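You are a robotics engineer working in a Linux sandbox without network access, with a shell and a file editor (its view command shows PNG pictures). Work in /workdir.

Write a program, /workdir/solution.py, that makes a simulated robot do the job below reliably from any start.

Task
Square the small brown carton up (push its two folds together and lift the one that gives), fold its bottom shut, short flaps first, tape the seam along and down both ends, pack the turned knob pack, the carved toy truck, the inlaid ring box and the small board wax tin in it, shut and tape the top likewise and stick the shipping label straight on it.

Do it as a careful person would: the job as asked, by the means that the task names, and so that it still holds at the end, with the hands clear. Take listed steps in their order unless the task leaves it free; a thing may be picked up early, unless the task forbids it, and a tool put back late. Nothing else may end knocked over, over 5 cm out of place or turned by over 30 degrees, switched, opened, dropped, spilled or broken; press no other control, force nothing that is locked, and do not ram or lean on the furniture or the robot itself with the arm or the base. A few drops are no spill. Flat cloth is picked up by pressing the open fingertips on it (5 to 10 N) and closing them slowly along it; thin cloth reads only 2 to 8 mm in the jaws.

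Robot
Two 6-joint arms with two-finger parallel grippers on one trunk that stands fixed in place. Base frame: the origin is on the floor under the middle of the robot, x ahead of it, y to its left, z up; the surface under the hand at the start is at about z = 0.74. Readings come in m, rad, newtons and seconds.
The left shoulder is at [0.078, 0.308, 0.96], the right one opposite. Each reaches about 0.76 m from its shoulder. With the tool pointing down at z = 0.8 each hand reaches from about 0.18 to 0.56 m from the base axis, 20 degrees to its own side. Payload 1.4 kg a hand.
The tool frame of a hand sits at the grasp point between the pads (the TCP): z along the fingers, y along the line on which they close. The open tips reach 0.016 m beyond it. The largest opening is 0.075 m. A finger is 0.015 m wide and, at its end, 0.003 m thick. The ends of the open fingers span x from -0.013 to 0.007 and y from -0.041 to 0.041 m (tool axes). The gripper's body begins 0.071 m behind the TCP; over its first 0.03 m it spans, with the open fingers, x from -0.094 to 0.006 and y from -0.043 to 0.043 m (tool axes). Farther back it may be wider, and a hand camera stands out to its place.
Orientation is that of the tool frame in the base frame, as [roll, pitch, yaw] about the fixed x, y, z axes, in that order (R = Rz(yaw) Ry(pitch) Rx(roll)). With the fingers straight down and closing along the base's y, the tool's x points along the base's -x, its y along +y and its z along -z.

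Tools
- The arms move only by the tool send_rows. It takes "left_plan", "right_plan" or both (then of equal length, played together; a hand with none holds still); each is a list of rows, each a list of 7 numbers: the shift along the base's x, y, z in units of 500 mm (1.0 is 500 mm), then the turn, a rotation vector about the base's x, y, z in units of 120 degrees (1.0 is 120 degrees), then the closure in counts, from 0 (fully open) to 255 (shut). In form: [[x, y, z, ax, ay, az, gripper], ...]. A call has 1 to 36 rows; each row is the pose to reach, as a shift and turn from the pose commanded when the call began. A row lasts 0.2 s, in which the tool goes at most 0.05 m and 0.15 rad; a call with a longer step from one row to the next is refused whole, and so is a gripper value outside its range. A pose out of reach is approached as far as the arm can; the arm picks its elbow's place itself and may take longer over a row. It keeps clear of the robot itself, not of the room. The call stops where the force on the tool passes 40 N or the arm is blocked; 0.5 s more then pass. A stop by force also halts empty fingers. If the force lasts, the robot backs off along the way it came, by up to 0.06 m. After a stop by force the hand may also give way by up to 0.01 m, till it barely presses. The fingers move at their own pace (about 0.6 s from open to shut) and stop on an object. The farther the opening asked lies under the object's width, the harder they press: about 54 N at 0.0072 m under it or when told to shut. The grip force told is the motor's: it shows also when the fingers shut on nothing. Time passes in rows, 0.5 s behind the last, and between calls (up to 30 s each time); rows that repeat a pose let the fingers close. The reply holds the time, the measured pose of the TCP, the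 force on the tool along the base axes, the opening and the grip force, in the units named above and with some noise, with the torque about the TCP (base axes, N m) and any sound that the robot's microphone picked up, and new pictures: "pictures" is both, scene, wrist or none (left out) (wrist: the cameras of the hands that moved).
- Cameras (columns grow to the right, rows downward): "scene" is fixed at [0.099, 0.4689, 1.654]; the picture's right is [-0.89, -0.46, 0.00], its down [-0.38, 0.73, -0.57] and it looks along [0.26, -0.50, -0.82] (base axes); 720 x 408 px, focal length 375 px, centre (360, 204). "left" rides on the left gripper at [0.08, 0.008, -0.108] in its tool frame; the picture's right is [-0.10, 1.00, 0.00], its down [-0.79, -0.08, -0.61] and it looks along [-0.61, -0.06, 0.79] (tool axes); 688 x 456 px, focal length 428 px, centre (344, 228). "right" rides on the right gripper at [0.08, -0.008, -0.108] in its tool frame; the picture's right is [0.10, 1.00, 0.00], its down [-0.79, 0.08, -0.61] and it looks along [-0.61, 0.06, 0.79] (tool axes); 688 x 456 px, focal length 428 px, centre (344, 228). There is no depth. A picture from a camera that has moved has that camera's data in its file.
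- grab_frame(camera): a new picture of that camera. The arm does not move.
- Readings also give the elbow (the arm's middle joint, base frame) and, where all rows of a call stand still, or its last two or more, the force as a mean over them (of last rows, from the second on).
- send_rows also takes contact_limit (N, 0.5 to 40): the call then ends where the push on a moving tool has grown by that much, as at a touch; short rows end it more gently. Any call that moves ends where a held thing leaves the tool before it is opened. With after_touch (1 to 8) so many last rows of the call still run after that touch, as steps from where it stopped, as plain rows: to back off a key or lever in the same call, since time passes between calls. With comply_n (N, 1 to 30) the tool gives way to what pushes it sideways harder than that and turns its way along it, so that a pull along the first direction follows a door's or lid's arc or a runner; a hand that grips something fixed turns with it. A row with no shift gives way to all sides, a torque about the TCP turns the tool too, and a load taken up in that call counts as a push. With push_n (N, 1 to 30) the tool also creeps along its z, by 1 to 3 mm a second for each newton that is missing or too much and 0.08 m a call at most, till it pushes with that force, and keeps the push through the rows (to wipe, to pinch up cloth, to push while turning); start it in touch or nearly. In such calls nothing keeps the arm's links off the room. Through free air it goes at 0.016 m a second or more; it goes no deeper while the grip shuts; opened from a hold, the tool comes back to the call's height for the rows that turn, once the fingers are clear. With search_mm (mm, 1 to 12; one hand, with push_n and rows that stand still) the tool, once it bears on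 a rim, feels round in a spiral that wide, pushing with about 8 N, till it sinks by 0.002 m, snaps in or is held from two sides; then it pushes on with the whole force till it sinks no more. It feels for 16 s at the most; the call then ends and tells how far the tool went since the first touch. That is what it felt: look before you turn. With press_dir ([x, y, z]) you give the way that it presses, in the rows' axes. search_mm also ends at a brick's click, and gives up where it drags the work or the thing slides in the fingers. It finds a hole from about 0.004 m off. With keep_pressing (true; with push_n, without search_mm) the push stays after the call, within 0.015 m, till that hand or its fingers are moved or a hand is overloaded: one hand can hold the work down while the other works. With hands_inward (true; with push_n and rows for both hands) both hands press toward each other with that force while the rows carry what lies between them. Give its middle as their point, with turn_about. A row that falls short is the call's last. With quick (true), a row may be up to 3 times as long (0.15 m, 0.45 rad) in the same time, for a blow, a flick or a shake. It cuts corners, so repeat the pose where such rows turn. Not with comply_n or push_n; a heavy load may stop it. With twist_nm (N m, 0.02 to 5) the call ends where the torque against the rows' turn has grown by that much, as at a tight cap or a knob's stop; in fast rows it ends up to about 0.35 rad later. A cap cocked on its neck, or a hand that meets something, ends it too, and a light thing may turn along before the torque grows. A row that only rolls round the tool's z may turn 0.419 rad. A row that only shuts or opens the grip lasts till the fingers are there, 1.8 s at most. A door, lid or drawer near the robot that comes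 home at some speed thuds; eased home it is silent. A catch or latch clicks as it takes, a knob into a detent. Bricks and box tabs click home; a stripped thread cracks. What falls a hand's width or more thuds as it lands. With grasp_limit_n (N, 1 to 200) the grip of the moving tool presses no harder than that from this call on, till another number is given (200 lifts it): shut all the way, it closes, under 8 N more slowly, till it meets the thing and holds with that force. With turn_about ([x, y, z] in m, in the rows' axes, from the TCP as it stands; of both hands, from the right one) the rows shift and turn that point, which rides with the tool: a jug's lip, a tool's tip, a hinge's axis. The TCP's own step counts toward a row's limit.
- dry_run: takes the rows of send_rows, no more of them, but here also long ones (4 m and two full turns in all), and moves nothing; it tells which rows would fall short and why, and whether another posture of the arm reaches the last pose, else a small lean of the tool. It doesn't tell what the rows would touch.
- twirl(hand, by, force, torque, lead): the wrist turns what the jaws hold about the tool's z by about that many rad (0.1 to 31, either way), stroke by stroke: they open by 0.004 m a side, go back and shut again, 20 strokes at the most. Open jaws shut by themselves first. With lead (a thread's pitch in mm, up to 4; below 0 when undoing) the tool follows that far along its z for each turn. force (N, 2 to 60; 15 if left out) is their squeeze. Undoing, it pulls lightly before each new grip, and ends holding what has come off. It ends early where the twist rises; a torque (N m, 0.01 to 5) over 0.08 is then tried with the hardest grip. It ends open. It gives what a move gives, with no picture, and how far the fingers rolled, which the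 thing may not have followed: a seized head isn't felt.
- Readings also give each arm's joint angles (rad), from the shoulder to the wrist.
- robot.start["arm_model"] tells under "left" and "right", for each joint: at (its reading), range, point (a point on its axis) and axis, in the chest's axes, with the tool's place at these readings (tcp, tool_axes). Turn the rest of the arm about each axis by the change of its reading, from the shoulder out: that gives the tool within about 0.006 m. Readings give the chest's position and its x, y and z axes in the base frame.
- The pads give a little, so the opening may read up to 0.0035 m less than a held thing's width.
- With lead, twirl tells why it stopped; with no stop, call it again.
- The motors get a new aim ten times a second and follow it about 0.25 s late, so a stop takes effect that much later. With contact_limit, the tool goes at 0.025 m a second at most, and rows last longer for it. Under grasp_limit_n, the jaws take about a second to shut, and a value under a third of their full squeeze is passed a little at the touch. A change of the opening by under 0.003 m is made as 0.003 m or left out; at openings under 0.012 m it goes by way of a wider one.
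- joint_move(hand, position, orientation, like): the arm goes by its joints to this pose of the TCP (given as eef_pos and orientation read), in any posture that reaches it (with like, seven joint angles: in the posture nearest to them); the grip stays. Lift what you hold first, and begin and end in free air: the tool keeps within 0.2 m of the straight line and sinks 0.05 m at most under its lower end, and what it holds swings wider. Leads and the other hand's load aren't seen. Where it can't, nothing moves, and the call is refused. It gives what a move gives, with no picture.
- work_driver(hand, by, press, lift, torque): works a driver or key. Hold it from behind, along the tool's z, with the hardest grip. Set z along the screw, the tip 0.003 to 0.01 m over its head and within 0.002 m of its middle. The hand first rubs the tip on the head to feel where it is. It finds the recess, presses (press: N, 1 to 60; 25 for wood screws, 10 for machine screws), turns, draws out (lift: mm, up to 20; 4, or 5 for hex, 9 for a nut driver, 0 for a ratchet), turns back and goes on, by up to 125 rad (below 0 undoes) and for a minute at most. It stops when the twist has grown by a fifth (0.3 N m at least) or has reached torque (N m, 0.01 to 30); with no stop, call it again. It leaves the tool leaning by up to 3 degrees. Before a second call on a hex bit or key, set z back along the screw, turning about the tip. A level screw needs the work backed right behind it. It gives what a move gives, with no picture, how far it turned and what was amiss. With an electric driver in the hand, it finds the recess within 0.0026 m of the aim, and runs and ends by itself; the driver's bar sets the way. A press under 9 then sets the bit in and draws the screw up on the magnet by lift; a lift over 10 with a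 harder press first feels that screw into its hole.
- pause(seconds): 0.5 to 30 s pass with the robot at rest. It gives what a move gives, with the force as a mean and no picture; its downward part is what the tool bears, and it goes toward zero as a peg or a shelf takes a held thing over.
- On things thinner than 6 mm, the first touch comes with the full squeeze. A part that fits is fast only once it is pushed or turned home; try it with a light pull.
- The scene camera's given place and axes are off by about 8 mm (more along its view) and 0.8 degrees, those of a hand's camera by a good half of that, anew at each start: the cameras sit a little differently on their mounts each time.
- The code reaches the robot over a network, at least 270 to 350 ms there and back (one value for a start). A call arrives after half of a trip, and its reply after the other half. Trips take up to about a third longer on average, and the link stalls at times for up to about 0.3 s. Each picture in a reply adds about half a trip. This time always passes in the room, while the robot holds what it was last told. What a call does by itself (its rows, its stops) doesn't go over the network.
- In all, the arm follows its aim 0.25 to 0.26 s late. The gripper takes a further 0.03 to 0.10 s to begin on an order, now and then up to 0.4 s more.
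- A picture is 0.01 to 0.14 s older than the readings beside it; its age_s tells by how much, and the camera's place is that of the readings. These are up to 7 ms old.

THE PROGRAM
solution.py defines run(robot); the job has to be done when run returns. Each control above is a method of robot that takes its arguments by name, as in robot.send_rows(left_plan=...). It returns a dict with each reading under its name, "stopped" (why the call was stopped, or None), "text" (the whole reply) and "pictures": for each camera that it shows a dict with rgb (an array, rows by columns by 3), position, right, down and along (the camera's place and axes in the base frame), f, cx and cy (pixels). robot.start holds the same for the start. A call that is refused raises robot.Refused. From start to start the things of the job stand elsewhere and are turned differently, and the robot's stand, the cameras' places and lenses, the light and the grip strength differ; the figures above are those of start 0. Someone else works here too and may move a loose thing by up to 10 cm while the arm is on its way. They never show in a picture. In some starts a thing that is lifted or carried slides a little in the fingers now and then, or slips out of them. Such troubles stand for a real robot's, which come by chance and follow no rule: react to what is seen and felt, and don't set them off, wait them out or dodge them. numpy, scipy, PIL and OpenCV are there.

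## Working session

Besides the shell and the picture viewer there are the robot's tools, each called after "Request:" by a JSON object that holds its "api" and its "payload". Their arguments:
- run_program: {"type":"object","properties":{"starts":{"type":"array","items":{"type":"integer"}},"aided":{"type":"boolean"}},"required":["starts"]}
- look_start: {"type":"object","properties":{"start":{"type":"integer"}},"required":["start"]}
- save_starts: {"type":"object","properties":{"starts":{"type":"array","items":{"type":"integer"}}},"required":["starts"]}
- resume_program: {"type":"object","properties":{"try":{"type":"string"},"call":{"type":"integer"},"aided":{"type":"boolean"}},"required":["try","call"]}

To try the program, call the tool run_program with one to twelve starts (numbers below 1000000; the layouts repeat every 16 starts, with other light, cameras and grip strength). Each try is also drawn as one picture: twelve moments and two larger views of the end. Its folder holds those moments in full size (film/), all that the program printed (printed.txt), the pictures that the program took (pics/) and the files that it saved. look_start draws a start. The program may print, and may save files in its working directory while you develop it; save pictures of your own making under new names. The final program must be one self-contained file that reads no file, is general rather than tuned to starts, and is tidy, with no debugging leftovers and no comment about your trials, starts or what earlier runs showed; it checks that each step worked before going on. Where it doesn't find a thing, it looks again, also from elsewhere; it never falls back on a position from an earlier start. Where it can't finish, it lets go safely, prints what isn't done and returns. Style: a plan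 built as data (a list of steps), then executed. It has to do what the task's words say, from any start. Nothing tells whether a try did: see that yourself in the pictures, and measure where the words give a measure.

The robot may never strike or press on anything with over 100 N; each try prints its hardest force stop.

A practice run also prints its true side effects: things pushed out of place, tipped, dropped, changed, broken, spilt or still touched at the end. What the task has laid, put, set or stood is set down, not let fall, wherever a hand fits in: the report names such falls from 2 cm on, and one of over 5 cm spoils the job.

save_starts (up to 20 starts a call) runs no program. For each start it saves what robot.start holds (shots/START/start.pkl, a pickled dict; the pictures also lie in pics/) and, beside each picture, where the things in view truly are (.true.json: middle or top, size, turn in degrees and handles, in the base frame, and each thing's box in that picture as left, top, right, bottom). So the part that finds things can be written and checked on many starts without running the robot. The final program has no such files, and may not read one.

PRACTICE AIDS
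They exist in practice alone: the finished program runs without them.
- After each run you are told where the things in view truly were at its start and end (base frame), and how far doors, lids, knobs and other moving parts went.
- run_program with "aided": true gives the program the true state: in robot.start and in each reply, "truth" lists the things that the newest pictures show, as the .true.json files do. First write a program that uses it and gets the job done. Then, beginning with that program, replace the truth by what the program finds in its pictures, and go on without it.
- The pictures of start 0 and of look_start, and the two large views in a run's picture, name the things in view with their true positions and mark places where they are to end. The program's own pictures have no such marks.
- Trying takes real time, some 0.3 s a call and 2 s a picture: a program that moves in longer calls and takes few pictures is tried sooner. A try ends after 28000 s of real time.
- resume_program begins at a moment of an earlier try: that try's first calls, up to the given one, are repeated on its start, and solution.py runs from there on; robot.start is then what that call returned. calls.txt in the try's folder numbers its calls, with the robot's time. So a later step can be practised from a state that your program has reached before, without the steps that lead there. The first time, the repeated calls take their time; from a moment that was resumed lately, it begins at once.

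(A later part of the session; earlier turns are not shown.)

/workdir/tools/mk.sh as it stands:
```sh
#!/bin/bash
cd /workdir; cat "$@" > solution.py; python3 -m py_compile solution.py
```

```bash
cd /workdir; ls; ls src tools; wc -l src/*.py tools/*; cat src/kin.py
```

```text
__pycache__
pics
runs
shots
solution.py
src
start0
tools
src:
base0.py
bot.py
dev.py
dev2.py
e1.py
e10.py
e11.py
e12.py
e13.py
e14.py
e15.py
e16.py
e17.py
e18.py
e19.py
e2.py
e3.py
e4.py
e5.py
e6.py
e7.py
e8.py
e9.py
kin.py
vis0.py

tools:
ba.py
body.py
cal1.py
cal2.py
common.py
crop.py
dry.py
fr.py
heard.py
lay.py
mk.sh
pnp.py
sheet.py
top.py
truth.py
x.sh
  122 src/base0.py
  101 src/bot.py
   94 src/dev.py
   87 src/dev2.py
   28 src/e1.py
   25 src/e10.py
   19 src/e11.py
   25 src/e12.py
   25 src/e13.py
   24 src/e14.py
   13 src/e15.py
   25 src/e16.py
   14 src/e17.py
    5 src/e18.py
   13 src/e19.py
   19 src/e2.py
   28 src/e3.py
   30 src/e4.py
   16 src/e5.py
   19 src/e6.py
   27 src/e7.py
   17 src/e8.py
   24 src/e9.py
   75 src/kin.py
   75 src/vis0.py
   88 tools/ba.py
   29 tools/body.py
   61 tools/cal1.py
   22 tools/cal2.py
   21 tools/common.py
   12 tools/crop.py
   21 tools/dry.py
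   15 tools/fr.py
    5 tools/heard.py
   25 tools/lay.py
    2 tools/mk.sh
   26 tools/pnp.py
   12 tools/sheet.py
   13 tools/top.py
    7 tools/truth.py
    3 tools/x.sh
 1312 total
import math, time, pickle
import numpy as np
import cv2
from scipy.spatial.transform import Rotation as Rot

TABLE = 0.74
DOWN = np.array([[-1., 0, 0], [0, 1, 0], [0, 0, -1]])
HANDS = ('left', 'right')
SIDE = {'left': 1, 'right': -1}
rad, deg = math.radians, math.degrees
def V(*a): return np.array(a, float)
def rotv(v): return Rot.from_rotvec(v).as_matrix()
def logR(R): return Rot.from_matrix(R).as_rotvec()
def Rx(a): c, s = math.cos(a), math.sin(a); return np.array([[1, 0, 0], [0, c, -s], [0, s, c]])
def Ry(a): c, s = math.cos(a), math.sin(a); return np.array([[c, 0, s], [0, 1, 0], [-s, 0, c]])
def Rz(a): c, s = math.cos(a), math.sin(a); return np.array([[c, -s, 0], [s, c, 0], [0, 0, 1]])
def unit(v): return np.asarray(v, float) / np.linalg.norm(v)
norm = np.linalg.norm
Q_LO = V(-2.583, -1.536, 0.035, -1.536, 0.035, -2.059)
Q_HI = V(3.019, 2.059, 3.054, 1.536, 3.107, 2.059)
UPPER, FORE, FORE_UP, WRIST = 0.264, math.hypot(0.245, 0.06), math.atan2(0.06, 0.245), 0.074
TCP_OFF = V(0.044, 0, 0.1663)
def fk(h, q, full=False):
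    s = SIDE[h]; Z = Rz(-s * q[0])
    sh = V(0.06, 0.3 * s, 0.96) + Z[:, 0] * 0.02
    a = q[1]; el = sh + Z @ V(math.sin(a), 0, math.cos(a)) * UPPER
    a += q[2] - math.pi / 2; wr = el + Z @ V(math.cos(a - FORE_UP), 0, -math.sin(a - FORE_UP)) * FORE
    A = Z @ Ry(a + q[3] - math.pi / 2); w = wr - A[:, 2] * WRIST
    B = A @ Rx(s * (q[4] - math.pi / 2)); R = B @ Rz(s * q[5]) @ DOWN
    p = w + R @ TCP_OFF
    if full: return p, R, np.array([V(0.06, 0.3 * s, 0.96), sh, el, wr, w, w]), np.array([V(0, 0, -s), Z[:, 1], Z[:, 1], Z[:, 1], s * A[:, 0], s * B[:, 2]])
    return p, R
def jac(h, q):
    p, R, P, A = fk(h, q, True)
    return np.vstack([np.cross(A, p - P).T, A.T])
def ik(h, p, R):
    """Joint angles and the margin to the nearest joint limit (negative: out of reach)."""
    s = SIDE[h]; w = p - R @ TCP_OFF - V(0.06, 0.3 * s, 0.96)
    yaw = math.atan2(w[1], w[0]); M = Rz(-yaw) @ R @ DOWN
    a5 = -math.asin(max(-1, min(1, M[1, 2]))); pitch = math.atan2(M[0, 2], M[2, 2]); a6 = math.atan2(M[1, 0], M[1, 1])
    x = math.hypot(w[0], w[1]) - 0.02 + WRIST * math.sin(pitch); z = w[2] + WRIST * math.cos(pitch)
    d = math.hypot(x, z); c = (d * d - UPPER ** 2 - FORE ** 2) / (2 * UPPER * FORE)
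    bend = math.acos(max(-1, min(1, c)))
    q2 = math.atan2(x, z) - math.atan2(FORE * math.sin(bend), UPPER + FORE * math.cos(bend)); q3 = bend + FORE_UP
    q = V(-s * yaw, q2, q3, pitch - q2 - q3 + math.pi, s * a5 + math.pi / 2, s * a6)
    return q, min((q - Q_LO).min(), (Q_HI - q).min(), (UPPER + FORE - d) * 10)
def tool(az=0, tilt=0, roll=0): return Rz(rad(az)) @ Ry(-rad(tilt)) @ DOWN @ Rz(rad(roll))
STIFF = V(65, 65, 65, 12, 10, 10)
def lean(h, p, R, *loads):
    """The pose to aim at so that the hand stays at (p, R) while it exerts the forces: (point in the tool frame, force)."""
    q = ik(h, p, R)[0]
    w = sum(np.r_[F, np.cross(R @ a, F)] for a, F in loads)
    return fk(h, q + jac(h, q).T @ w / STIFF)
HULL = np.array([[-0.044, 0, -0.125, 0.033], [-0.044, 0, -0.085, 0.03], [-0.08, 0, -0.085, 0.015], [0, 0, -0.085, 0.012], [-0.044, 0.03, -0.085, 0.015],
                 [-0.044, -0.03, -0.085, 0.015], [0.08, 0, -0.108, 0.02], [0.04, 0, -0.12, 0.008], [-0.02, 0, -0.04, 0.015], [0, 0, 0.01, 0.004]])
def balls(h, q):
    """The arm as balls: middles and radii."""
    p, R, P, _ = fk(h, q, True)
    arm = [P[2], (P[2] + P[3]) / 2, 0.25 * P[2] + 0.75 * P[3], P[3], P[4]]
    return np.vstack([arm, p + HULL[:, :3] @ R.T]), np.r_[0.04, 0.03, 0.03, 0.035, 0.035, HULL[:, 3]]
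def from_box(X, lo, hi):
    d = np.maximum(lo - X, X - hi)
    return norm(np.maximum(d, 0), axis=-1) + np.minimum(d.max(-1), 0)
def room(h, q):
    """How far the arm stays from the robot's own body."""
    X, r = balls(h, q); y = 0.3 * SIDE[h]
    return (np.min([from_box(X, V(-1, -0.42, 0.822), V(0.165, 0.42, 0.845)), from_box(X, V(-1, -0.074, 0), V(-0.032, 0.074, 1.25)),
                    from_box(X, V(0.06, y, 0.8), V(0.06, y, 0.96)) - 0.057], 0) - r).min() - 0.015
def ease(h, p, R, pt, spare=0.14):
    """R, pitched by the least that keeps the wrist off its stop while the tool point pt is at p."""
    for _ in range(12):
        q, margin = ik(h, p - R @ pt, R); over = q[3] - np.clip(q[3], Q_LO[3] + spare, Q_HI[3] - spare)
        if abs(over) < 0.005: break
        R = rotv(Rz(-SIDE[h] * q[0])[:, 1] * -over * 0.7) @ R
    return R
```

```bash
cd /workdir; cat src/bot.py; cat src/dev2.py; cat tools/x.sh
```

```text
DRAG = V(4.5, 10, 8.5, 7.5, 6, 7) / 1000
TIP = V(-0.002, 0, 0.016)
class Trouble(Exception): pass
class Way:
    """A waypoint: the tool point `pt` at p, the tool turned to R, exerting the force F there. None keeps what is."""
    def __init__(s, p=None, R=None, grip=None, F=(0, 0, 0), pt=TIP, joints=False):
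        s.p, s.R, s.grip, s.F, s.pt, s.joints = p, R, grip, V(*F), pt, joints
class Arm:
    def __init__(s, h, reply):
        s.h = h; s.dq = np.zeros(6); s.load = None
        s.grip = 0 if reply[h + '_finger_gap'] > 0.07 else 255
        s.take(reply); s.reset()
    def take(s, reply):
        h = s.h
        s.read = V(*reply[h + '_eef_pos']), Rot.from_euler('xyz', reply[h + '_orientation']).as_matrix()
        s.q_read = ik(h, *s.read)[0]
        s.gap = reply[h + '_finger_gap']; s.force = V(*reply[h + '_wrist_force'])
    def reset(s):
        s.cmd = s.read; s.q = s.q_read + s.dq; s.slip = np.zeros(6); s.trim = np.zeros(6); s.push = np.zeros(6)
    def pose(s, pt=TIP):
        p, R = fk(s.h, s.q_read + s.dq); return p + R @ pt, R
    def goal(s, pt=TIP):
        p, R = fk(s.h, s.q); return p + R @ pt, R
    def give(s, q, pt, F):
        return jac(s.h, q).T @ np.r_[F, np.cross(fk(s.h, q)[1] @ pt, F)] / STIFF
    def exerts(s, pt=TIP):
        """The force that the hand exerts at pt, from how far the joints trail their aim."""
        q = s.q_read + s.dq; trail = ik(s.h, *s.cmd)[0] - s.q_read - s.slip * DRAG
        if s.load: trail -= s.give(q, s.load[0], V(0, 0, s.load[1]))
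        A = np.array([s.give(q, pt, F) for F in np.eye(3)]).T
        return np.linalg.lstsq(A / DRAG[:, None], trail / DRAG, rcond=None)[0]
    def solve(s, p, R, pt):
        q, margin = ik(s.h, p - R @ pt, R)
        if margin < 0 and norm(fk(s.h, q)[0] + R @ pt - p) > 1e-4 or min((q - s.dq - Q_LO).min(), (Q_HI - q + s.dq).min()) < 0:
            raise Trouble(f'the {s.h} arm cannot reach {np.round(p, 3)} {np.round(q, 2)}')
        return q
    def ends(s, w):
        p0, R0 = s.goal(w.pt)
        return p0, R0, p0 if w.p is None else V(*w.p), R0 if w.R is None else w.R
    def count(s, w, step, turn):
        p0, R0, p1, R1 = s.ends(w)
        n = max(norm(p1 - p0) / step, norm(logR(R1 @ R0.T)) / turn)
        return math.ceil(max(n, abs(s.solve(p1, R1, w.pt) - s.q).max() / turn, 1) - 1e-6)
    def rows(s, w, n):
        p0, R0, p1, R1 = s.ends(w); q0, q1 = s.q, s.solve(p1, R1, w.pt)
        push0, push1 = s.push, s.give(q1, w.pt, w.F); turn = logR(R1 @ R0.T); out = []
        if w.grip is not None: s.grip = w.grip
        for k in np.arange(1, n + 1) / n:
            q = q0 + (q1 - q0) * k if w.joints else s.solve(p0 + (p1 - p0) * k, rotv(turn * k) @ R0, w.pt)
            s.slip = np.clip(s.slip + (q - s.q) / 0.003, -1, 1); s.trim = s.trim * np.exp(-abs(q - s.q) / 0.015)
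            s.q, s.push = q, push0 + (push1 - push0) * k
            aim = q - s.dq + s.slip * DRAG + s.push + s.trim
            if s.load: aim = aim + s.give(q, s.load[0], V(0, 0, s.load[1]))
            out.append((*fk(s.h, np.clip(aim, Q_LO + 0.003, Q_HI - 0.003)), s.grip))
        return out
class Bot:
    def __init__(s, robot):
        s.robot = robot; s.last = robot.start
        s.arms = {h: Arm(h, robot.start) for h in HANDS}
        s.left, s.right = s.arms['left'], s.arms['right']
    def send(s, **kw):
        s.last = s.robot.send_rows(**kw)
        for a in s.arms.values(): a.take(s.last)
    def move(s, left=None, right=None, step=0.03, turn=0.12, hold=0, **kw):
        """Plays the hands' waypoints together. False where the call was stopped."""
        ways = {s.arms[h]: w if isinstance(w, list) else [w] for h, w in (('left', left), ('right', right)) if w}
        rows = {a: [] for a in ways}; before = {a: dict(vars(a)) for a in ways}
        try:
            for k in range(max(map(len, ways.values()))):
                now = {a: w[k] for a, w in ways.items() if k < len(w)}
                n = max(a.count(w, step, turn) for a, w in now.items())
                for a in ways: rows[a] += a.rows(now[a], n) if a in now else rows[a][-1:] * n
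        except Trouble:
            for a in ways: vars(a).update(before[a])
            raise
        fine = {a: [(*a.cmd, a.grip)] for a in ways}
        for k in range(len(rows[a])):
            n = math.ceil(max(max(norm(rows[a][k][0] - fine[a][-1][0]) / 0.048, norm(logR(rows[a][k][1] @ fine[a][-1][1].T)) / 0.145, 1e-3) for a in ways))
            for a in ways:
                (p0, R0, _), (p1, R1, grip) = fine[a][-1], rows[a][k]
                fine[a] += [(p0 + (p1 - p0) * j / n, rotv(logR(R1 @ R0.T) * j / n) @ R0, grip) for j in range(1, n + 1)]
        fine = {a: r[1:] + r[-1:] * hold for a, r in fine.items()}
        for k in range(0, len(fine[a]), 36):
            s.send(**{a.h + '_plan': [[*map(float, (p - a.cmd[0]) / 0.5), *map(float, logR(R @ a.cmd[1].T) / rad(120)), int(grip)]
                                      for p, R, grip in r[k:k + 36]] for a, r in fine.items()}, **kw)
            if s.last['stopped'] or 'out of reach' in s.last['text']:
                for a in s.arms.values() if s.last['stopped'] else ways: a.reset()
                return False
            for a, r in fine.items(): a.cmd = r[k:k + 36][-1][:2]
        return True
    def settle(s, *hands, tol=0.0012, tries=2):
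        """Takes out what is left between the goal and the readings, in free air."""
        for _ in range(tries):
            off = [s.arms[h] for h in hands if norm(s.arms[h].pose()[0] - s.arms[h].goal()[0]) > tol]
            if not off: return
            for a in off:
                miss = a.q - a.q_read - a.dq
                miss *= abs(miss) > 0.002
                slip = np.where(miss == 0, a.slip, np.sign(miss))
                a.trim = a.trim + miss * (0.5 + 0.5 * (slip * a.slip > 0.5)); a.slip = slip
            s.move(**{a.h: Way() for a in off}, hold=1)
DQ = {9: {'right': [0.48, -1.35, 1.37, -0.92, 0.66, -3.43], 'left': [-1.55, 0.12, 1.03, 2.88, -0.75, -1.78]},
      15: {'right': [-0.32, 0.36, -1.2, 3.05, 0.37, 0.26], 'left': [-0.85, -0.6, 1.12, 0.04, -0.6, -1.97]}}
import copy
def fmt(v, k=0): return '[' + ' '.join(f'{x:.{k}f}' for x in v) + ']'
class Dev(Bot):
    def __init__(s, robot, start=9, resume=None):
        Bot.__init__(s, robot); s.n = 0; s.log = []; s.C, s.O = np.eye(3), V(0, 0, 0); s.quiet = False
        s.T = {t['name'].replace('small brown ', ''): t for t in robot.start.get('truth', [])}
        for h, a in s.arms.items(): a.dq = np.radians(DQ[start][h]); a.reset()
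        if resume:
            s.log = [r for r in pickle.load(open(f'/workdir/runs/{resume[0]}/log.pkl', 'rb')) if r['n'] <= resume[1]]
            s.n = resume[1]
            for h, a in s.arms.items(): vars(a).update(s.log[-1]['arms'][h]); a.take(robot.start)
            for r in s.log: r['pictures'] = {}
    def note(s, r):
        s.n += 1; r = dict(r); r['n'] = s.n; s.log.append(r)
        if r.get('truth'): s.T = {t['name'].replace('small brown ', ''): t for t in r['truth']}
    def send(s, **kw):
        Bot.send(s, **kw); s.note(s.last)
        if s.last['stopped'] or 'reach' in s.last['text']: print('  NOTE', s.last['stopped'], [l[:150] for l in s.last['text'].split('\n') if 'reach' in l])
    def move(s, left=None, right=None, **kw):
        ok = Bot.move(s, left, right, **kw)
        s.log[-1]['arms'] = {h: copy.deepcopy(vars(a)) for h, a in s.arms.items()}
        if not s.quiet: s.say([h for h, w in (('left', left), ('right', right)) if w], [(w[-1] if isinstance(w, list) else w).pt for w in (left, right) if w])
        return ok
    def say(s, hands=HANDS, pts=(TIP, TIP)):
        o = f'#{s.n}'
        for h, pt in zip(hands, pts):
            a = s.arms[h]; o += f" {h[0]} {fmt(s.C.T @ (a.pose(pt)[0] - s.O) * 1000)} F{fmt(s.C.T @ a.exerts(pt))}" + (f' gap {a.gap*1000:.1f}' if 0.0005 < a.gap < 0.073 else '')
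        print(o, s.state(), *[l for l in s.last['text'].split('\n') if l.startswith('heard')])
    def state(s):
        T = getattr(s, 'T', {})
        o = ' '.join(f"{''.join(w[0] for w in n.split()[1:-1])}{'W' if 'wall' in n else ''}={t['now']:.0f}" for n, t in sorted(T.items()) if 'now' in t and abs(t['now']) >= 0.5 and n != 'carton back wall' and n not in getattr(s, 'mute', ()))
        if 'carton' in T: o += f" c{fmt(V(*T['carton']['centre']) * 1000)} {T['carton']['yaw']:.0f} t{T['carton']['tilt']}"
        return o
    def pic(s, cam='scene'):
        r = s.robot.grab_frame(camera=cam); s.note(r); s.log[-1]['arms'] = {h: copy.deepcopy(vars(a)) for h, a in s.arms.items()}
        return r
    def frame(s, O, yaw): s.O, s.C = V(*O), Rz(rad(yaw))
    def W(s, x, y, z): return s.O + s.C @ V(x, y, z) / 1000
    def F(s, x, y, z): return s.C @ V(x, y, z)
def run(robot):
    b = make(robot)
    try: main(b)
    except Trouble as e: print('TROUBLE', e)
    finally: pickle.dump(b.log, open('log.pkl', 'wb'))
O3 = V(0, 0, 0)
def Free(h, p, R, *a, pt=TIP, **k): return Way(p, ease(h, p, R, pt), *a, pt=pt, **k)
def stand_frame(b):
    t = b.T['carton']; th = rad([v for n, v in b.T.items() if n in ('carton left wall', 'carton right wall')][0]['now'])
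    C = Rz(rad(t['yaw'])); b.frame(V(*t['centre'][:2], 0.74) + C @ V(0.075 * math.cos(th), 0.0768, 0), t['yaw'])
def lean_out(b, h, a, fwd=0): return b.C @ Rx(rad(fwd)) @ Rz(rad(0 if h == 'left' else 180)) @ tool(0, a)
UP = V(0, 0, 1); ROLLER = V(0.151, -0.052, 0.029); REV = DOWN @ Rz(math.pi); GRASP = V(-0.055, -0.018, 0.025)
ROLL_PT = REV.T @ (ROLLER - GRASP); GUN_LOAD = (REV.T @ (V(0.03, -0.005, 0.025) - GRASP), 4.0)
def gunR(d, i):
    i = rad(i); x = -d * math.cos(i) - UP * math.sin(i); y = -d * math.sin(i) + UP * math.cos(i)
    return np.array([x, y, np.cross(x, y)]).T
def fetch_gun(b):
    g = V(0.396, -0.530, 0.765); up = V(0, 0, 0.1); b.quiet = True
    b.move(right=[Way(V(0.36, -0.42, 0.98), tool(-20, 10), pt=O3, joints=True), Way(g + up, DOWN, 90, pt=O3, joints=True)], hold=1)
    b.move(right=Way(g, pt=O3), step=0.02, hold=1); b.settle('right')
    b.move(right=Way(grip=255, pt=O3), hold=4)
    b.right.load = (DOWN.T @ V(0.11, 0.013, 0), 4.0); Z = Rz(rad(62)); g2 = V(0.37, -0.55, 0.765)
    b.move(right=[Way(g + up / 4, pt=O3), Way(g2 + up / 4, Z @ DOWN, pt=O3), Way(g2 + up / 20, pt=O3)], step=0.015, hold=1); b.settle('right')
    b.right.load = None
    b.move(right=Way(g2, pt=O3), hold=1); p, R = b.right.pose(O3); Z = Rz(math.atan2(-R[1, 0], -R[0, 0])); g3 = V(*p[:2], 0.765) + Z @ V(0.025, 0, 0)
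    b.move(right=Way(grip=90, pt=O3), hold=3)
    b.move(right=[Way(g2 + up, pt=O3), Way(g3 + up, Z @ REV, pt=O3, joints=True)], turn=0.14, hold=1)
    b.move(right=Way(g3, pt=O3), step=0.02, hold=1); b.settle('right')
    b.move(right=Way(grip=255, pt=O3), hold=4)
    b.right.load = GUN_LOAD; b.quiet = False
    b.move(right=Way(g3 + up * 1.8, pt=O3), step=0.015, hold=1)
def eye_pose(h, eye, at):
    s = SIDE[h]; al = unit(V(-0.61, -0.06 * s, 0.79)); dn = V(-0.79, -0.08 * s, -0.61); dn = unit(dn - al * (dn @ al)); Rc = np.array([np.cross(dn, al), dn, al]).T
    a = unit(at - eye); best = []
    for r in range(0, 360, 10):
        d = rotv(a * rad(r)) @ unit(np.cross(a, np.cross(V(0, 0, 1), a))); R = np.array([np.cross(d, a), d, a]).T @ Rc.T
        p = eye - R @ V(0.08, 0.008 * s, -0.108); q, m = ik(h, p, R)
        if room(h, q) > 0: best.append((m, r, p, R))
    m, r, p, R = max(best)
    return Way(p, R, 0, pt=O3, joints=True)
def stow_gun(b):
    Z = Rz(rad(62)); g3 = V(0.37, -0.55, 0.765) + Z @ V(0.025, 0, 0); up = V(0, 0, 0.1); b.quiet = True
    stand_frame(b); d = -b.C[:, 0]
    b.move(right=[Way(b.right.goal(ROLL_PT)[0] + V(0, 0, 0.11), gunR(d, 60) @ REV, pt=ROLL_PT), Way(V(0.37, -0.42, 0.98), pt=ROLL_PT, joints=True), Way(g3 + up * 1.8 + V(0, -0.03, 0), Z @ REV, pt=O3, joints=True), Way(g3 + up / 12, pt=O3)], turn=0.1, hold=1); b.settle('right')
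    b.right.load = None
    b.move(right=Way(g3, pt=O3), hold=1); b.move(right=Way(grip=90, pt=O3), hold=3); b.move(right=Way(g3 + up * 1.5, pt=O3)); b.quiet = False
#!/bin/bash
# x.sh exp dryargs
cd /workdir; e=$1; shift; tools/mk.sh src/kin.py src/bot.py src/dev2.py src/$e.py && python3 tools/dry.py "$@"
```

```bash
cd /workdir; for e in e8 e10 e11 e13 e16 e15 e17 e19; do echo "## $e"; cat src/$e.py; done; cat tools/dry.py tools/mk.sh tools/heard.py tools/truth.py
```

```text
## e8
def make(robot): return Dev(robot, 9, ('017_start9', 31))
def main(b):
    b.frame((0.489, -0.120, 0.74), -93); W, F = b.W, b.F
    Rr = b.C @ Ry(rad(25)) @ Rz(rad(90)) @ DOWN
    def arc(a, f=0, y=-30, out=0):
        r = rad(a); return Way(W(110 + 150 * math.cos(r) + (6 + out) * math.sin(r) - 4, y, max(4, 3 + 150 * math.sin(r) - out * math.cos(r) - 18)), Rr, F=F(-f * math.sin(r) - f * 0.5, 0, f * math.cos(r) * 0.5))
    b.move(right=Way(W(190, -30, 150)), hold=1)
    b.move(left=Way(W(65, -172, 8), F=F(2, -5, -7)), step=0.01, hold=1)
    b.move(left=Way(b.left.pose()[0], F=(0, 0, -8)), step=0.01, hold=1)
    b.pic()
    b.move(right=Way(W(190, -60, 150)), hold=1)
    if 'carton' in b.T: b.frame((*b.T['carton']['centre'][:2], 0.74), b.T['carton']['yaw'])
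    Rr = b.C @ Ry(rad(25)) @ Rz(rad(90)) @ DOWN
    for top in (128, 134):
        b.move(right=[arc(a, 2) for a in np.arange(75, top + 1, 5)] + [arc(top, 2)], step=0.015, hold=2)
        b.move(right=[arc(a, 0) for a in np.arange(top, 72, -5)], step=0.015, hold=4)
    b.move(right=Way(), hold=30)
## e10
def make(robot): return Dev(robot, 9, ('022_start9', 44))
def pinch(C, rho, g, roll):
    z = V(1, 0, 0); x = V(0, -1, 0)
    return C @ Rx(rad(rho)) @ np.c_[x, np.cross(z, x), z] @ Ry(rad(-g)) @ Rz(rad(roll))
O3 = V(0, 0, 0)
def main(b):
    b.frame((0.491, -0.127, 0.74), -96); W, F = b.W, b.F
    R = pinch(b.C, -18, 45, 180)
    b.move(left=Way(W(-100, -150, 280), None, 120), right=Way(V(0.36, -0.42, 0.99), tool(-20, 30), joints=True))
    b.move(left=Way(W(-80, -190, 200), R, 120, pt=O3, joints=True))
    b.move(left=Way(W(-45, -165, 156), R, pt=O3), hold=1); b.settle('left')
    b.pic('left')
    b.move(left=Way(W(8, -114, 155), R, pt=O3), step=0.015, hold=1)
    b.move(left=Way(grip=255, pt=O3), hold=3)
    def at(x, y, yaw, a, r, up=0):
        C = Rz(rad(yaw)); low = 0.126 * math.sin(rad(a)) + 0.0785 * math.cos(rad(a))
        return Way(V(x, y, 0.74 + low + up) + C @ Rx(rad(-a)) @ V(0, -0.114, 0.077), pinch(C, r, 45, 180), pt=O3)
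    b.move(left=at(0.40, -0.125, -90, 0, -18), step=0.015, hold=1)
    for a, r in ((20, -25), (40, -42), (60, -66), (75, -80), (90, -90)):
        b.move(left=at(0.40 - a / 90 * 0.05, -0.125, -90, a, r), step=0.015, hold=1)
    b.pic()
    b.move(left=Way(grip=120, pt=O3), hold=3)
    p, R = b.left.goal(O3)
    b.move(left=Way(p - R[:, 2] * 0.06, pt=O3), hold=1)
    b.pic()
## e11
def make(robot): return Dev(robot, 9, ('029_start9', 74))
def Free(h, p, R, *a, pt=TIP, **k): return Way(p, ease(h, p, R, pt), *a, pt=pt, **k)
O3 = V(0, 0, 0)
def main(b):
    b.frame((0.358, -0.108, 0.74), -90); W, F = b.W, b.F
    def lean_out(h, a, fwd=0): return b.C @ Rx(rad(fwd)) @ Rz(rad(0 if h == 'left' else 180)) @ tool(0, a)
    def short(h, phi, y, r=55, out=4, f=0):
        a = rad(phi); x = 110 - r * math.sin(a) + (out + 3.5) * math.cos(a); z = 173 + r * math.cos(a) + out * math.sin(a)
        R = b.C @ Ry(-SIDE[h] * rad(np.interp(phi, (0, 110), (25, 10)))) @ tool(90)
        return Free(h, W(-SIDE[h] * x, y, z), R, 255, F=F(SIDE[h] * f * math.cos(a), 0, -f * math.sin(a)))
    def deep(h, phi, f, r=50):
        a = rad(phi); x = 110 - r * math.sin(a) + 5 * math.cos(a); z = 173 + r * math.cos(a) + 4 * math.sin(a)
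        return Free(h, W(-SIDE[h] * x, 0, z), lean_out(h, np.interp(phi, (90, 160), (30, 5))), 255, F=F(SIDE[h] * f * math.cos(a), 0, -f * math.sin(a)))
    b.move(right=Free('right', W(90, 0, 250), lean_out('right', 30), joints=True))
    b.move(right=[deep('right', a, 3) for a in range(75, 136, 15)], step=0.015, hold=1)
    for a in (145, 155, 165):
        b.move(right=deep('right', a, 4), hold=1)
    b.move(right=Way(F=F(3, 0, -2)), hold=15)
    b.move(right=[deep('right', a, 0) for a in range(150, 59, -15)], step=0.015, hold=1)
## e13
def make(robot): return Dev(robot, 9, ('032_start9', 96))
def main(b):
    W, F = b.W, b.F; stand_frame(b)
    b.move(left=Way(b.left.goal(O3)[0] + V(0, 0, 0.06), pt=O3), right=Way(grip=120, pt=O3), hold=2)
    b.move(right=Way(W(100, -77, 295), pt=O3))
    stand_frame(b); H = 176.5
    def at(h, phi, back=0, f=0, grip=None, **k):
        s, a, x, r = (-1, 75, -100, 45) if h == 'left' else (1, 58, 100, 54)
        R = lean_out(b, h, a, s * phi); p = W(x, s * (76.8 - r * math.sin(rad(phi))), H + r * math.cos(rad(phi)))
        return Way(p - R[:, 2] * back / 1000, R, grip, F=(0, 0, -f), pt=O3, **k)
    b.move(left=Way(W(-150, 0, 300), lean_out(b, 'left', 60), pt=O3, joints=True), right=Free('right', W(130, 30, 295), lean_out(b, 'right', 45), pt=O3, joints=True))
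    b.move(**{h: at(h, 0, 45, grip=120, joints=True) for h in HANDS}, hold=1); b.settle(*HANDS)
    b.move(**{h: at(h, 0) for h in HANDS}, hold=1); b.settle(*HANDS)
    b.move(**{h: Way(grip=255, pt=O3) for h in HANDS}, hold=4)
    for l, r in ((15, 15), (30, 30), (45, 35), (65, 35), (82, 35), (82, 55), (82, 70)):
        b.move(left=[at('left', (l + l0) / 2 if 'l0' in dir() else l / 2, f=2), at('left', l, f=2)], right=at('right', r, f=2), step=0.012, turn=0.08, hold=1); l0 = l
    b.move(left=Way(pt=O3, F=(0, 0, -2)), hold=15)
    b.pic()
    b.move(right=[at('right', a) for a in (55, 42)], step=0.012, turn=0.08)
    b.move(right=at('right', 42, grip=200), hold=2)
    b.move(right=at('right', 42, 60))
    b.move(left=[at('left', a) for a in (65, 50)], step=0.012, turn=0.08)
    b.move(left=at('left', 50, grip=200), hold=2)
    b.move(left=at('left', 50, 60))
    b.pic()
## e16
def make(robot): return Dev(robot, 9, ('034_start9', 118))
def main(b):
    W, F = b.W, b.F; stand_frame(b); H = 176.5
    def at(h, phi, back=0, f=0, grip=None, **k):
        s, a, x, r = (-1, 75, -100, 45) if h == 'left' else (1, 58, 100, 54)
        R = lean_out(b, h, a, s * phi); p = W(x, s * (76.8 - r * math.sin(rad(phi))), H + r * math.cos(rad(phi)))
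        return Way(p - R[:, 2] * back / 1000, R, grip, F=(0, 0, -f), pt=O3, **k)
    def far(phi, f, r=60, **k):
        a = rad(phi)
        return Free('right', W(45, 76.8 - r * math.sin(a) + 4 * math.cos(a), H + r * math.cos(a) + 3 * math.sin(a)), lean_out(b, 'right', 35), 255, F=F(0, -f * math.cos(a), -f * math.sin(a)), **k)
    b.move(left=at('left', 70, f=1), right=Way(b.right.goal()[0] + V(0, 0, 0.04), grip=255))
    b.move(right=[far(20, 0, 100, joints=True), far(25, 0)], hold=1)
    for a, f in ((45, 2), (60, 3), (75, 5), (90, 6)):
        b.move(right=far(a, f), step=0.012, hold=1)
    b.move(left=at('left', 50), step=0.012, turn=0.08)
    b.move(left=at('left', 50, grip=200), hold=2)
    b.move(left=at('left', 50, 50))
    Rl = lean_out(b, 'left', 65)
    b.move(left=[Way(W(-140, -10, 255), Rl, 100, joints=True), Way(W(-85, -8, 245))], hold=1); b.settle('left')
    for y, z, f in ((-8, 215, 2), (-2, 195, 5), (0, 181, 8)):
        b.move(left=Way(W(-85, y, z), F=(0, 0, -f)), step=0.01, hold=2)
    b.move(right=Way(F=F(0, 0, -5)), hold=10)
    b.move(right=Way(W(70, 10, 260)), hold=1); b.pic()
    fetch_gun(b); stand_frame(b)
    b.move(right=Way(W(190, 0, 170), gunR(-b.C[:, 0], 66) @ REV, pt=ROLL_PT, joints=True), turn=0.08, hold=2)
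## e15
def make(robot): return Dev(robot, 9, ('037_start9', 149))
def main(b):
    W, F = b.W, b.F; stand_frame(b); d = -b.C[:, 0]
    b.move(left=Way(F=(0, 0, -12)), hold=1)
    def gun(x, z, i, fx=0, fz=0, y=0): return Way(W(x, y, z), gunR(d, i) @ REV, pt=ROLL_PT, F=F(fx, 0, fz))
    b.move(right=gun(145, 135, 70), step=0.015, hold=2)
    b.move(right=gun(128, 135, 70, -1), step=0.015, hold=2)
    b.move(right=gun(126, 135, 70, -3), step=0.015, hold=2); b.pic()
    b.move(right=gun(126, 170, 70, -3), step=0.01, hold=1)
    b.move(right=[gun(122, 186, 66, -2, -2), gun(110, 192, 64, 0, -5)], step=0.01, hold=1)
    b.move(right=[gun(80, 192, 62, 0, -6)], step=0.01, hold=1); b.pic()
    b.move(right=[gun(40, 192, 62, 0, -6)], step=0.01, hold=1); b.pic()
    b.move(right=[gun(0, 192, 62, 0, -6)], step=0.01, hold=1); b.pic()
## e17
def make(robot): return Dev(robot, 9, ('038_start9', 162))
def main(b):
    W, F = b.W, b.F; stand_frame(b); d = -b.C[:, 0]; b.mute = ('carton left bottom flap', 'carton right bottom flap', 'carton left wall', 'carton right wall')
    RP = ROLL_PT - V(0.009, 0, 0)
    def gun(x, z, i, fx=0, fz=0, y=0): return Way(W(x, y, z), gunR(d, i) @ REV, pt=RP, F=F(fx, 0, fz))
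    b.move(left=Way(W(-95, 0, 195)), hold=1)
    b.move(left=[Way(W(-220, 0, 200)), Way(V(0.45, 0.22, 0.91), Rot.from_euler('xyz', (172, 42, 71), degrees=True).as_matrix(), 0, pt=O3, joints=True)], hold=1)
    b.move(right=[gun(-50, 192, 55, 0, -5), gun(-100, 192, 45, 0, -5)], step=0.012, hold=1); b.pic('left')
    b.move(right=[gun(-116, 191, 42, 0, -3), gun(-124, 184, 42, 0, -2), gun(-126, 170, 42, 1, -1)], step=0.008, hold=1); b.pic('left')
    b.move(right=[gun(-126, 130, 42, 1, -1)], step=0.008, hold=1); b.pic('left')
    for i in (52, 62, 72, 82):
        b.move(right=[gun(-126, 130, i, 1, -1)], step=0.008, turn=0.06, hold=1)
    b.pic('left')
    b.move(right=[gun(-150, 125, 82)], step=0.008, hold=1); b.pic('left'); b.pic()
## e19
def make(robot): return Dev(robot, 9, ('039_start9', 178))
def main(b):
    stand_frame(b); W, F = b.W, b.F; d = -b.C[:, 0]; b.mute = ('carton left bottom flap', 'carton right bottom flap', 'carton left wall', 'carton right wall')
    RP = ROLL_PT - V(0.007, 0, 0)
    def gun(x, z, i, fx=0, fz=0, y=0, **k): return Way(W(x, y, z), gunR(d, i) @ REV, pt=RP, F=F(fx, 0, fz), **k)
    b.move(right=[gun(-170, 230, 75), gun(0, 240, 65), gun(170, 230, 65), gun(160, 125, 70)], hold=1); stand_frame(b)
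    b.move(left=[Way(W(-170, 0, 150), lean_out(b, 'left', 65), 0, joints=True), Way(W(-116, 0, 140))], hold=1); b.settle('left', 'right')
    for i, f, z0, z1 in ((70, 2, 115, 125), (70, 6, 125, 135), (85, 2, 135, 145), (85, 6, 145, 155), (100, 6, 155, 168)):
        b.move(right=gun(126, z0, i, -f), left=Way(F=F(f, 0, 0)), step=0.01, turn=0.06, hold=2)
        b.move(right=gun(126, z1, i, -f), step=0.004, hold=1)
    b.move(right=gun(200, 170, 80), left=Way(), step=0.01, hold=1)
    b.move(left=Way(W(-170, 0, 150))); stow_gun(b); stand_frame(b)
    b.move(right=eye_pose('right', W(340, 40, 260), W(113, 0, 150)), hold=1, pictures='wrist')
# runs solution.py against an ideal robot to catch slips before a real try
import runpy, sys, pickle, numpy as np
from scipy.spatial.transform import Rotation as Rot
class R:
    Refused=Exception
    def __init__(s,st): s.start=st; s.st=dict(st); s.st['truth']=st.get('truth',[]); s.st['stopped']=None
    def send_rows(s,**k):
        for h in('left','right'):
            if h+'_plan' in k:
                P=np.array(k[h+'_plan']);assert len(P)<=36
                s.st[h+'_eef_pos']=np.array(s.st[h+'_eef_pos'])+P[-1,:3]*0.5
                s.st[h+'_orientation']=(Rot.from_rotvec(P[-1,3:6]*np.radians(120))*Rot.from_euler('xyz',s.st[h+'_orientation'])).as_euler('xyz')
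        return dict(s.st,text='')
    def grab_frame(s,**k): return dict(s.st)
    def pause(s,**k): return dict(s.st)
if len(sys.argv)>2: st=[a for a in pickle.load(open(f'/workdir/runs/{sys.argv[1]}/log.pkl','rb')) if a.get('n',-1)<=int(sys.argv[2]) and 'left_eef_pos' in a][-1]
else: st=pickle.load(open(f'/workdir/shots/{sys.argv[1]}/start.pkl','rb'))
import os,io,contextlib; os.chdir('/tmp'); o=io.StringIO()
with contextlib.redirect_stdout(o): runpy.run_path('/workdir/solution.py')['run'](R(st))
L=o.getvalue().split('\n')
print('dry ok' if 'TROUBLE' not in o.getvalue() else '\n'.join(L[-3:]))
#!/bin/bash
cd /workdir; cat "$@" > solution.py; python3 -m py_compile solution.py
import pickle,sys
L=pickle.load(open(f'/workdir/runs/{sys.argv[1]}/log.pkl','rb'))
for r in L:
    h=[l for l in r['text'].split('\n') if 'heard' in l]
    if h: print(r['n'],r.get('time_s'),h)
import json,glob,numpy as np,math
XE=[.242,.18,.297,.166,.345,.184,.242,.28,.30,.226,.23,.2,.195,.184,.16,.2]
def things(k):
    T={}
    for f in glob.glob(f'/workdir/shots/{k}/pics/*.true.json'):
        for t in json.load(open(f))['things']: T[t['name'].replace('small brown ','')]=t
    return T
```

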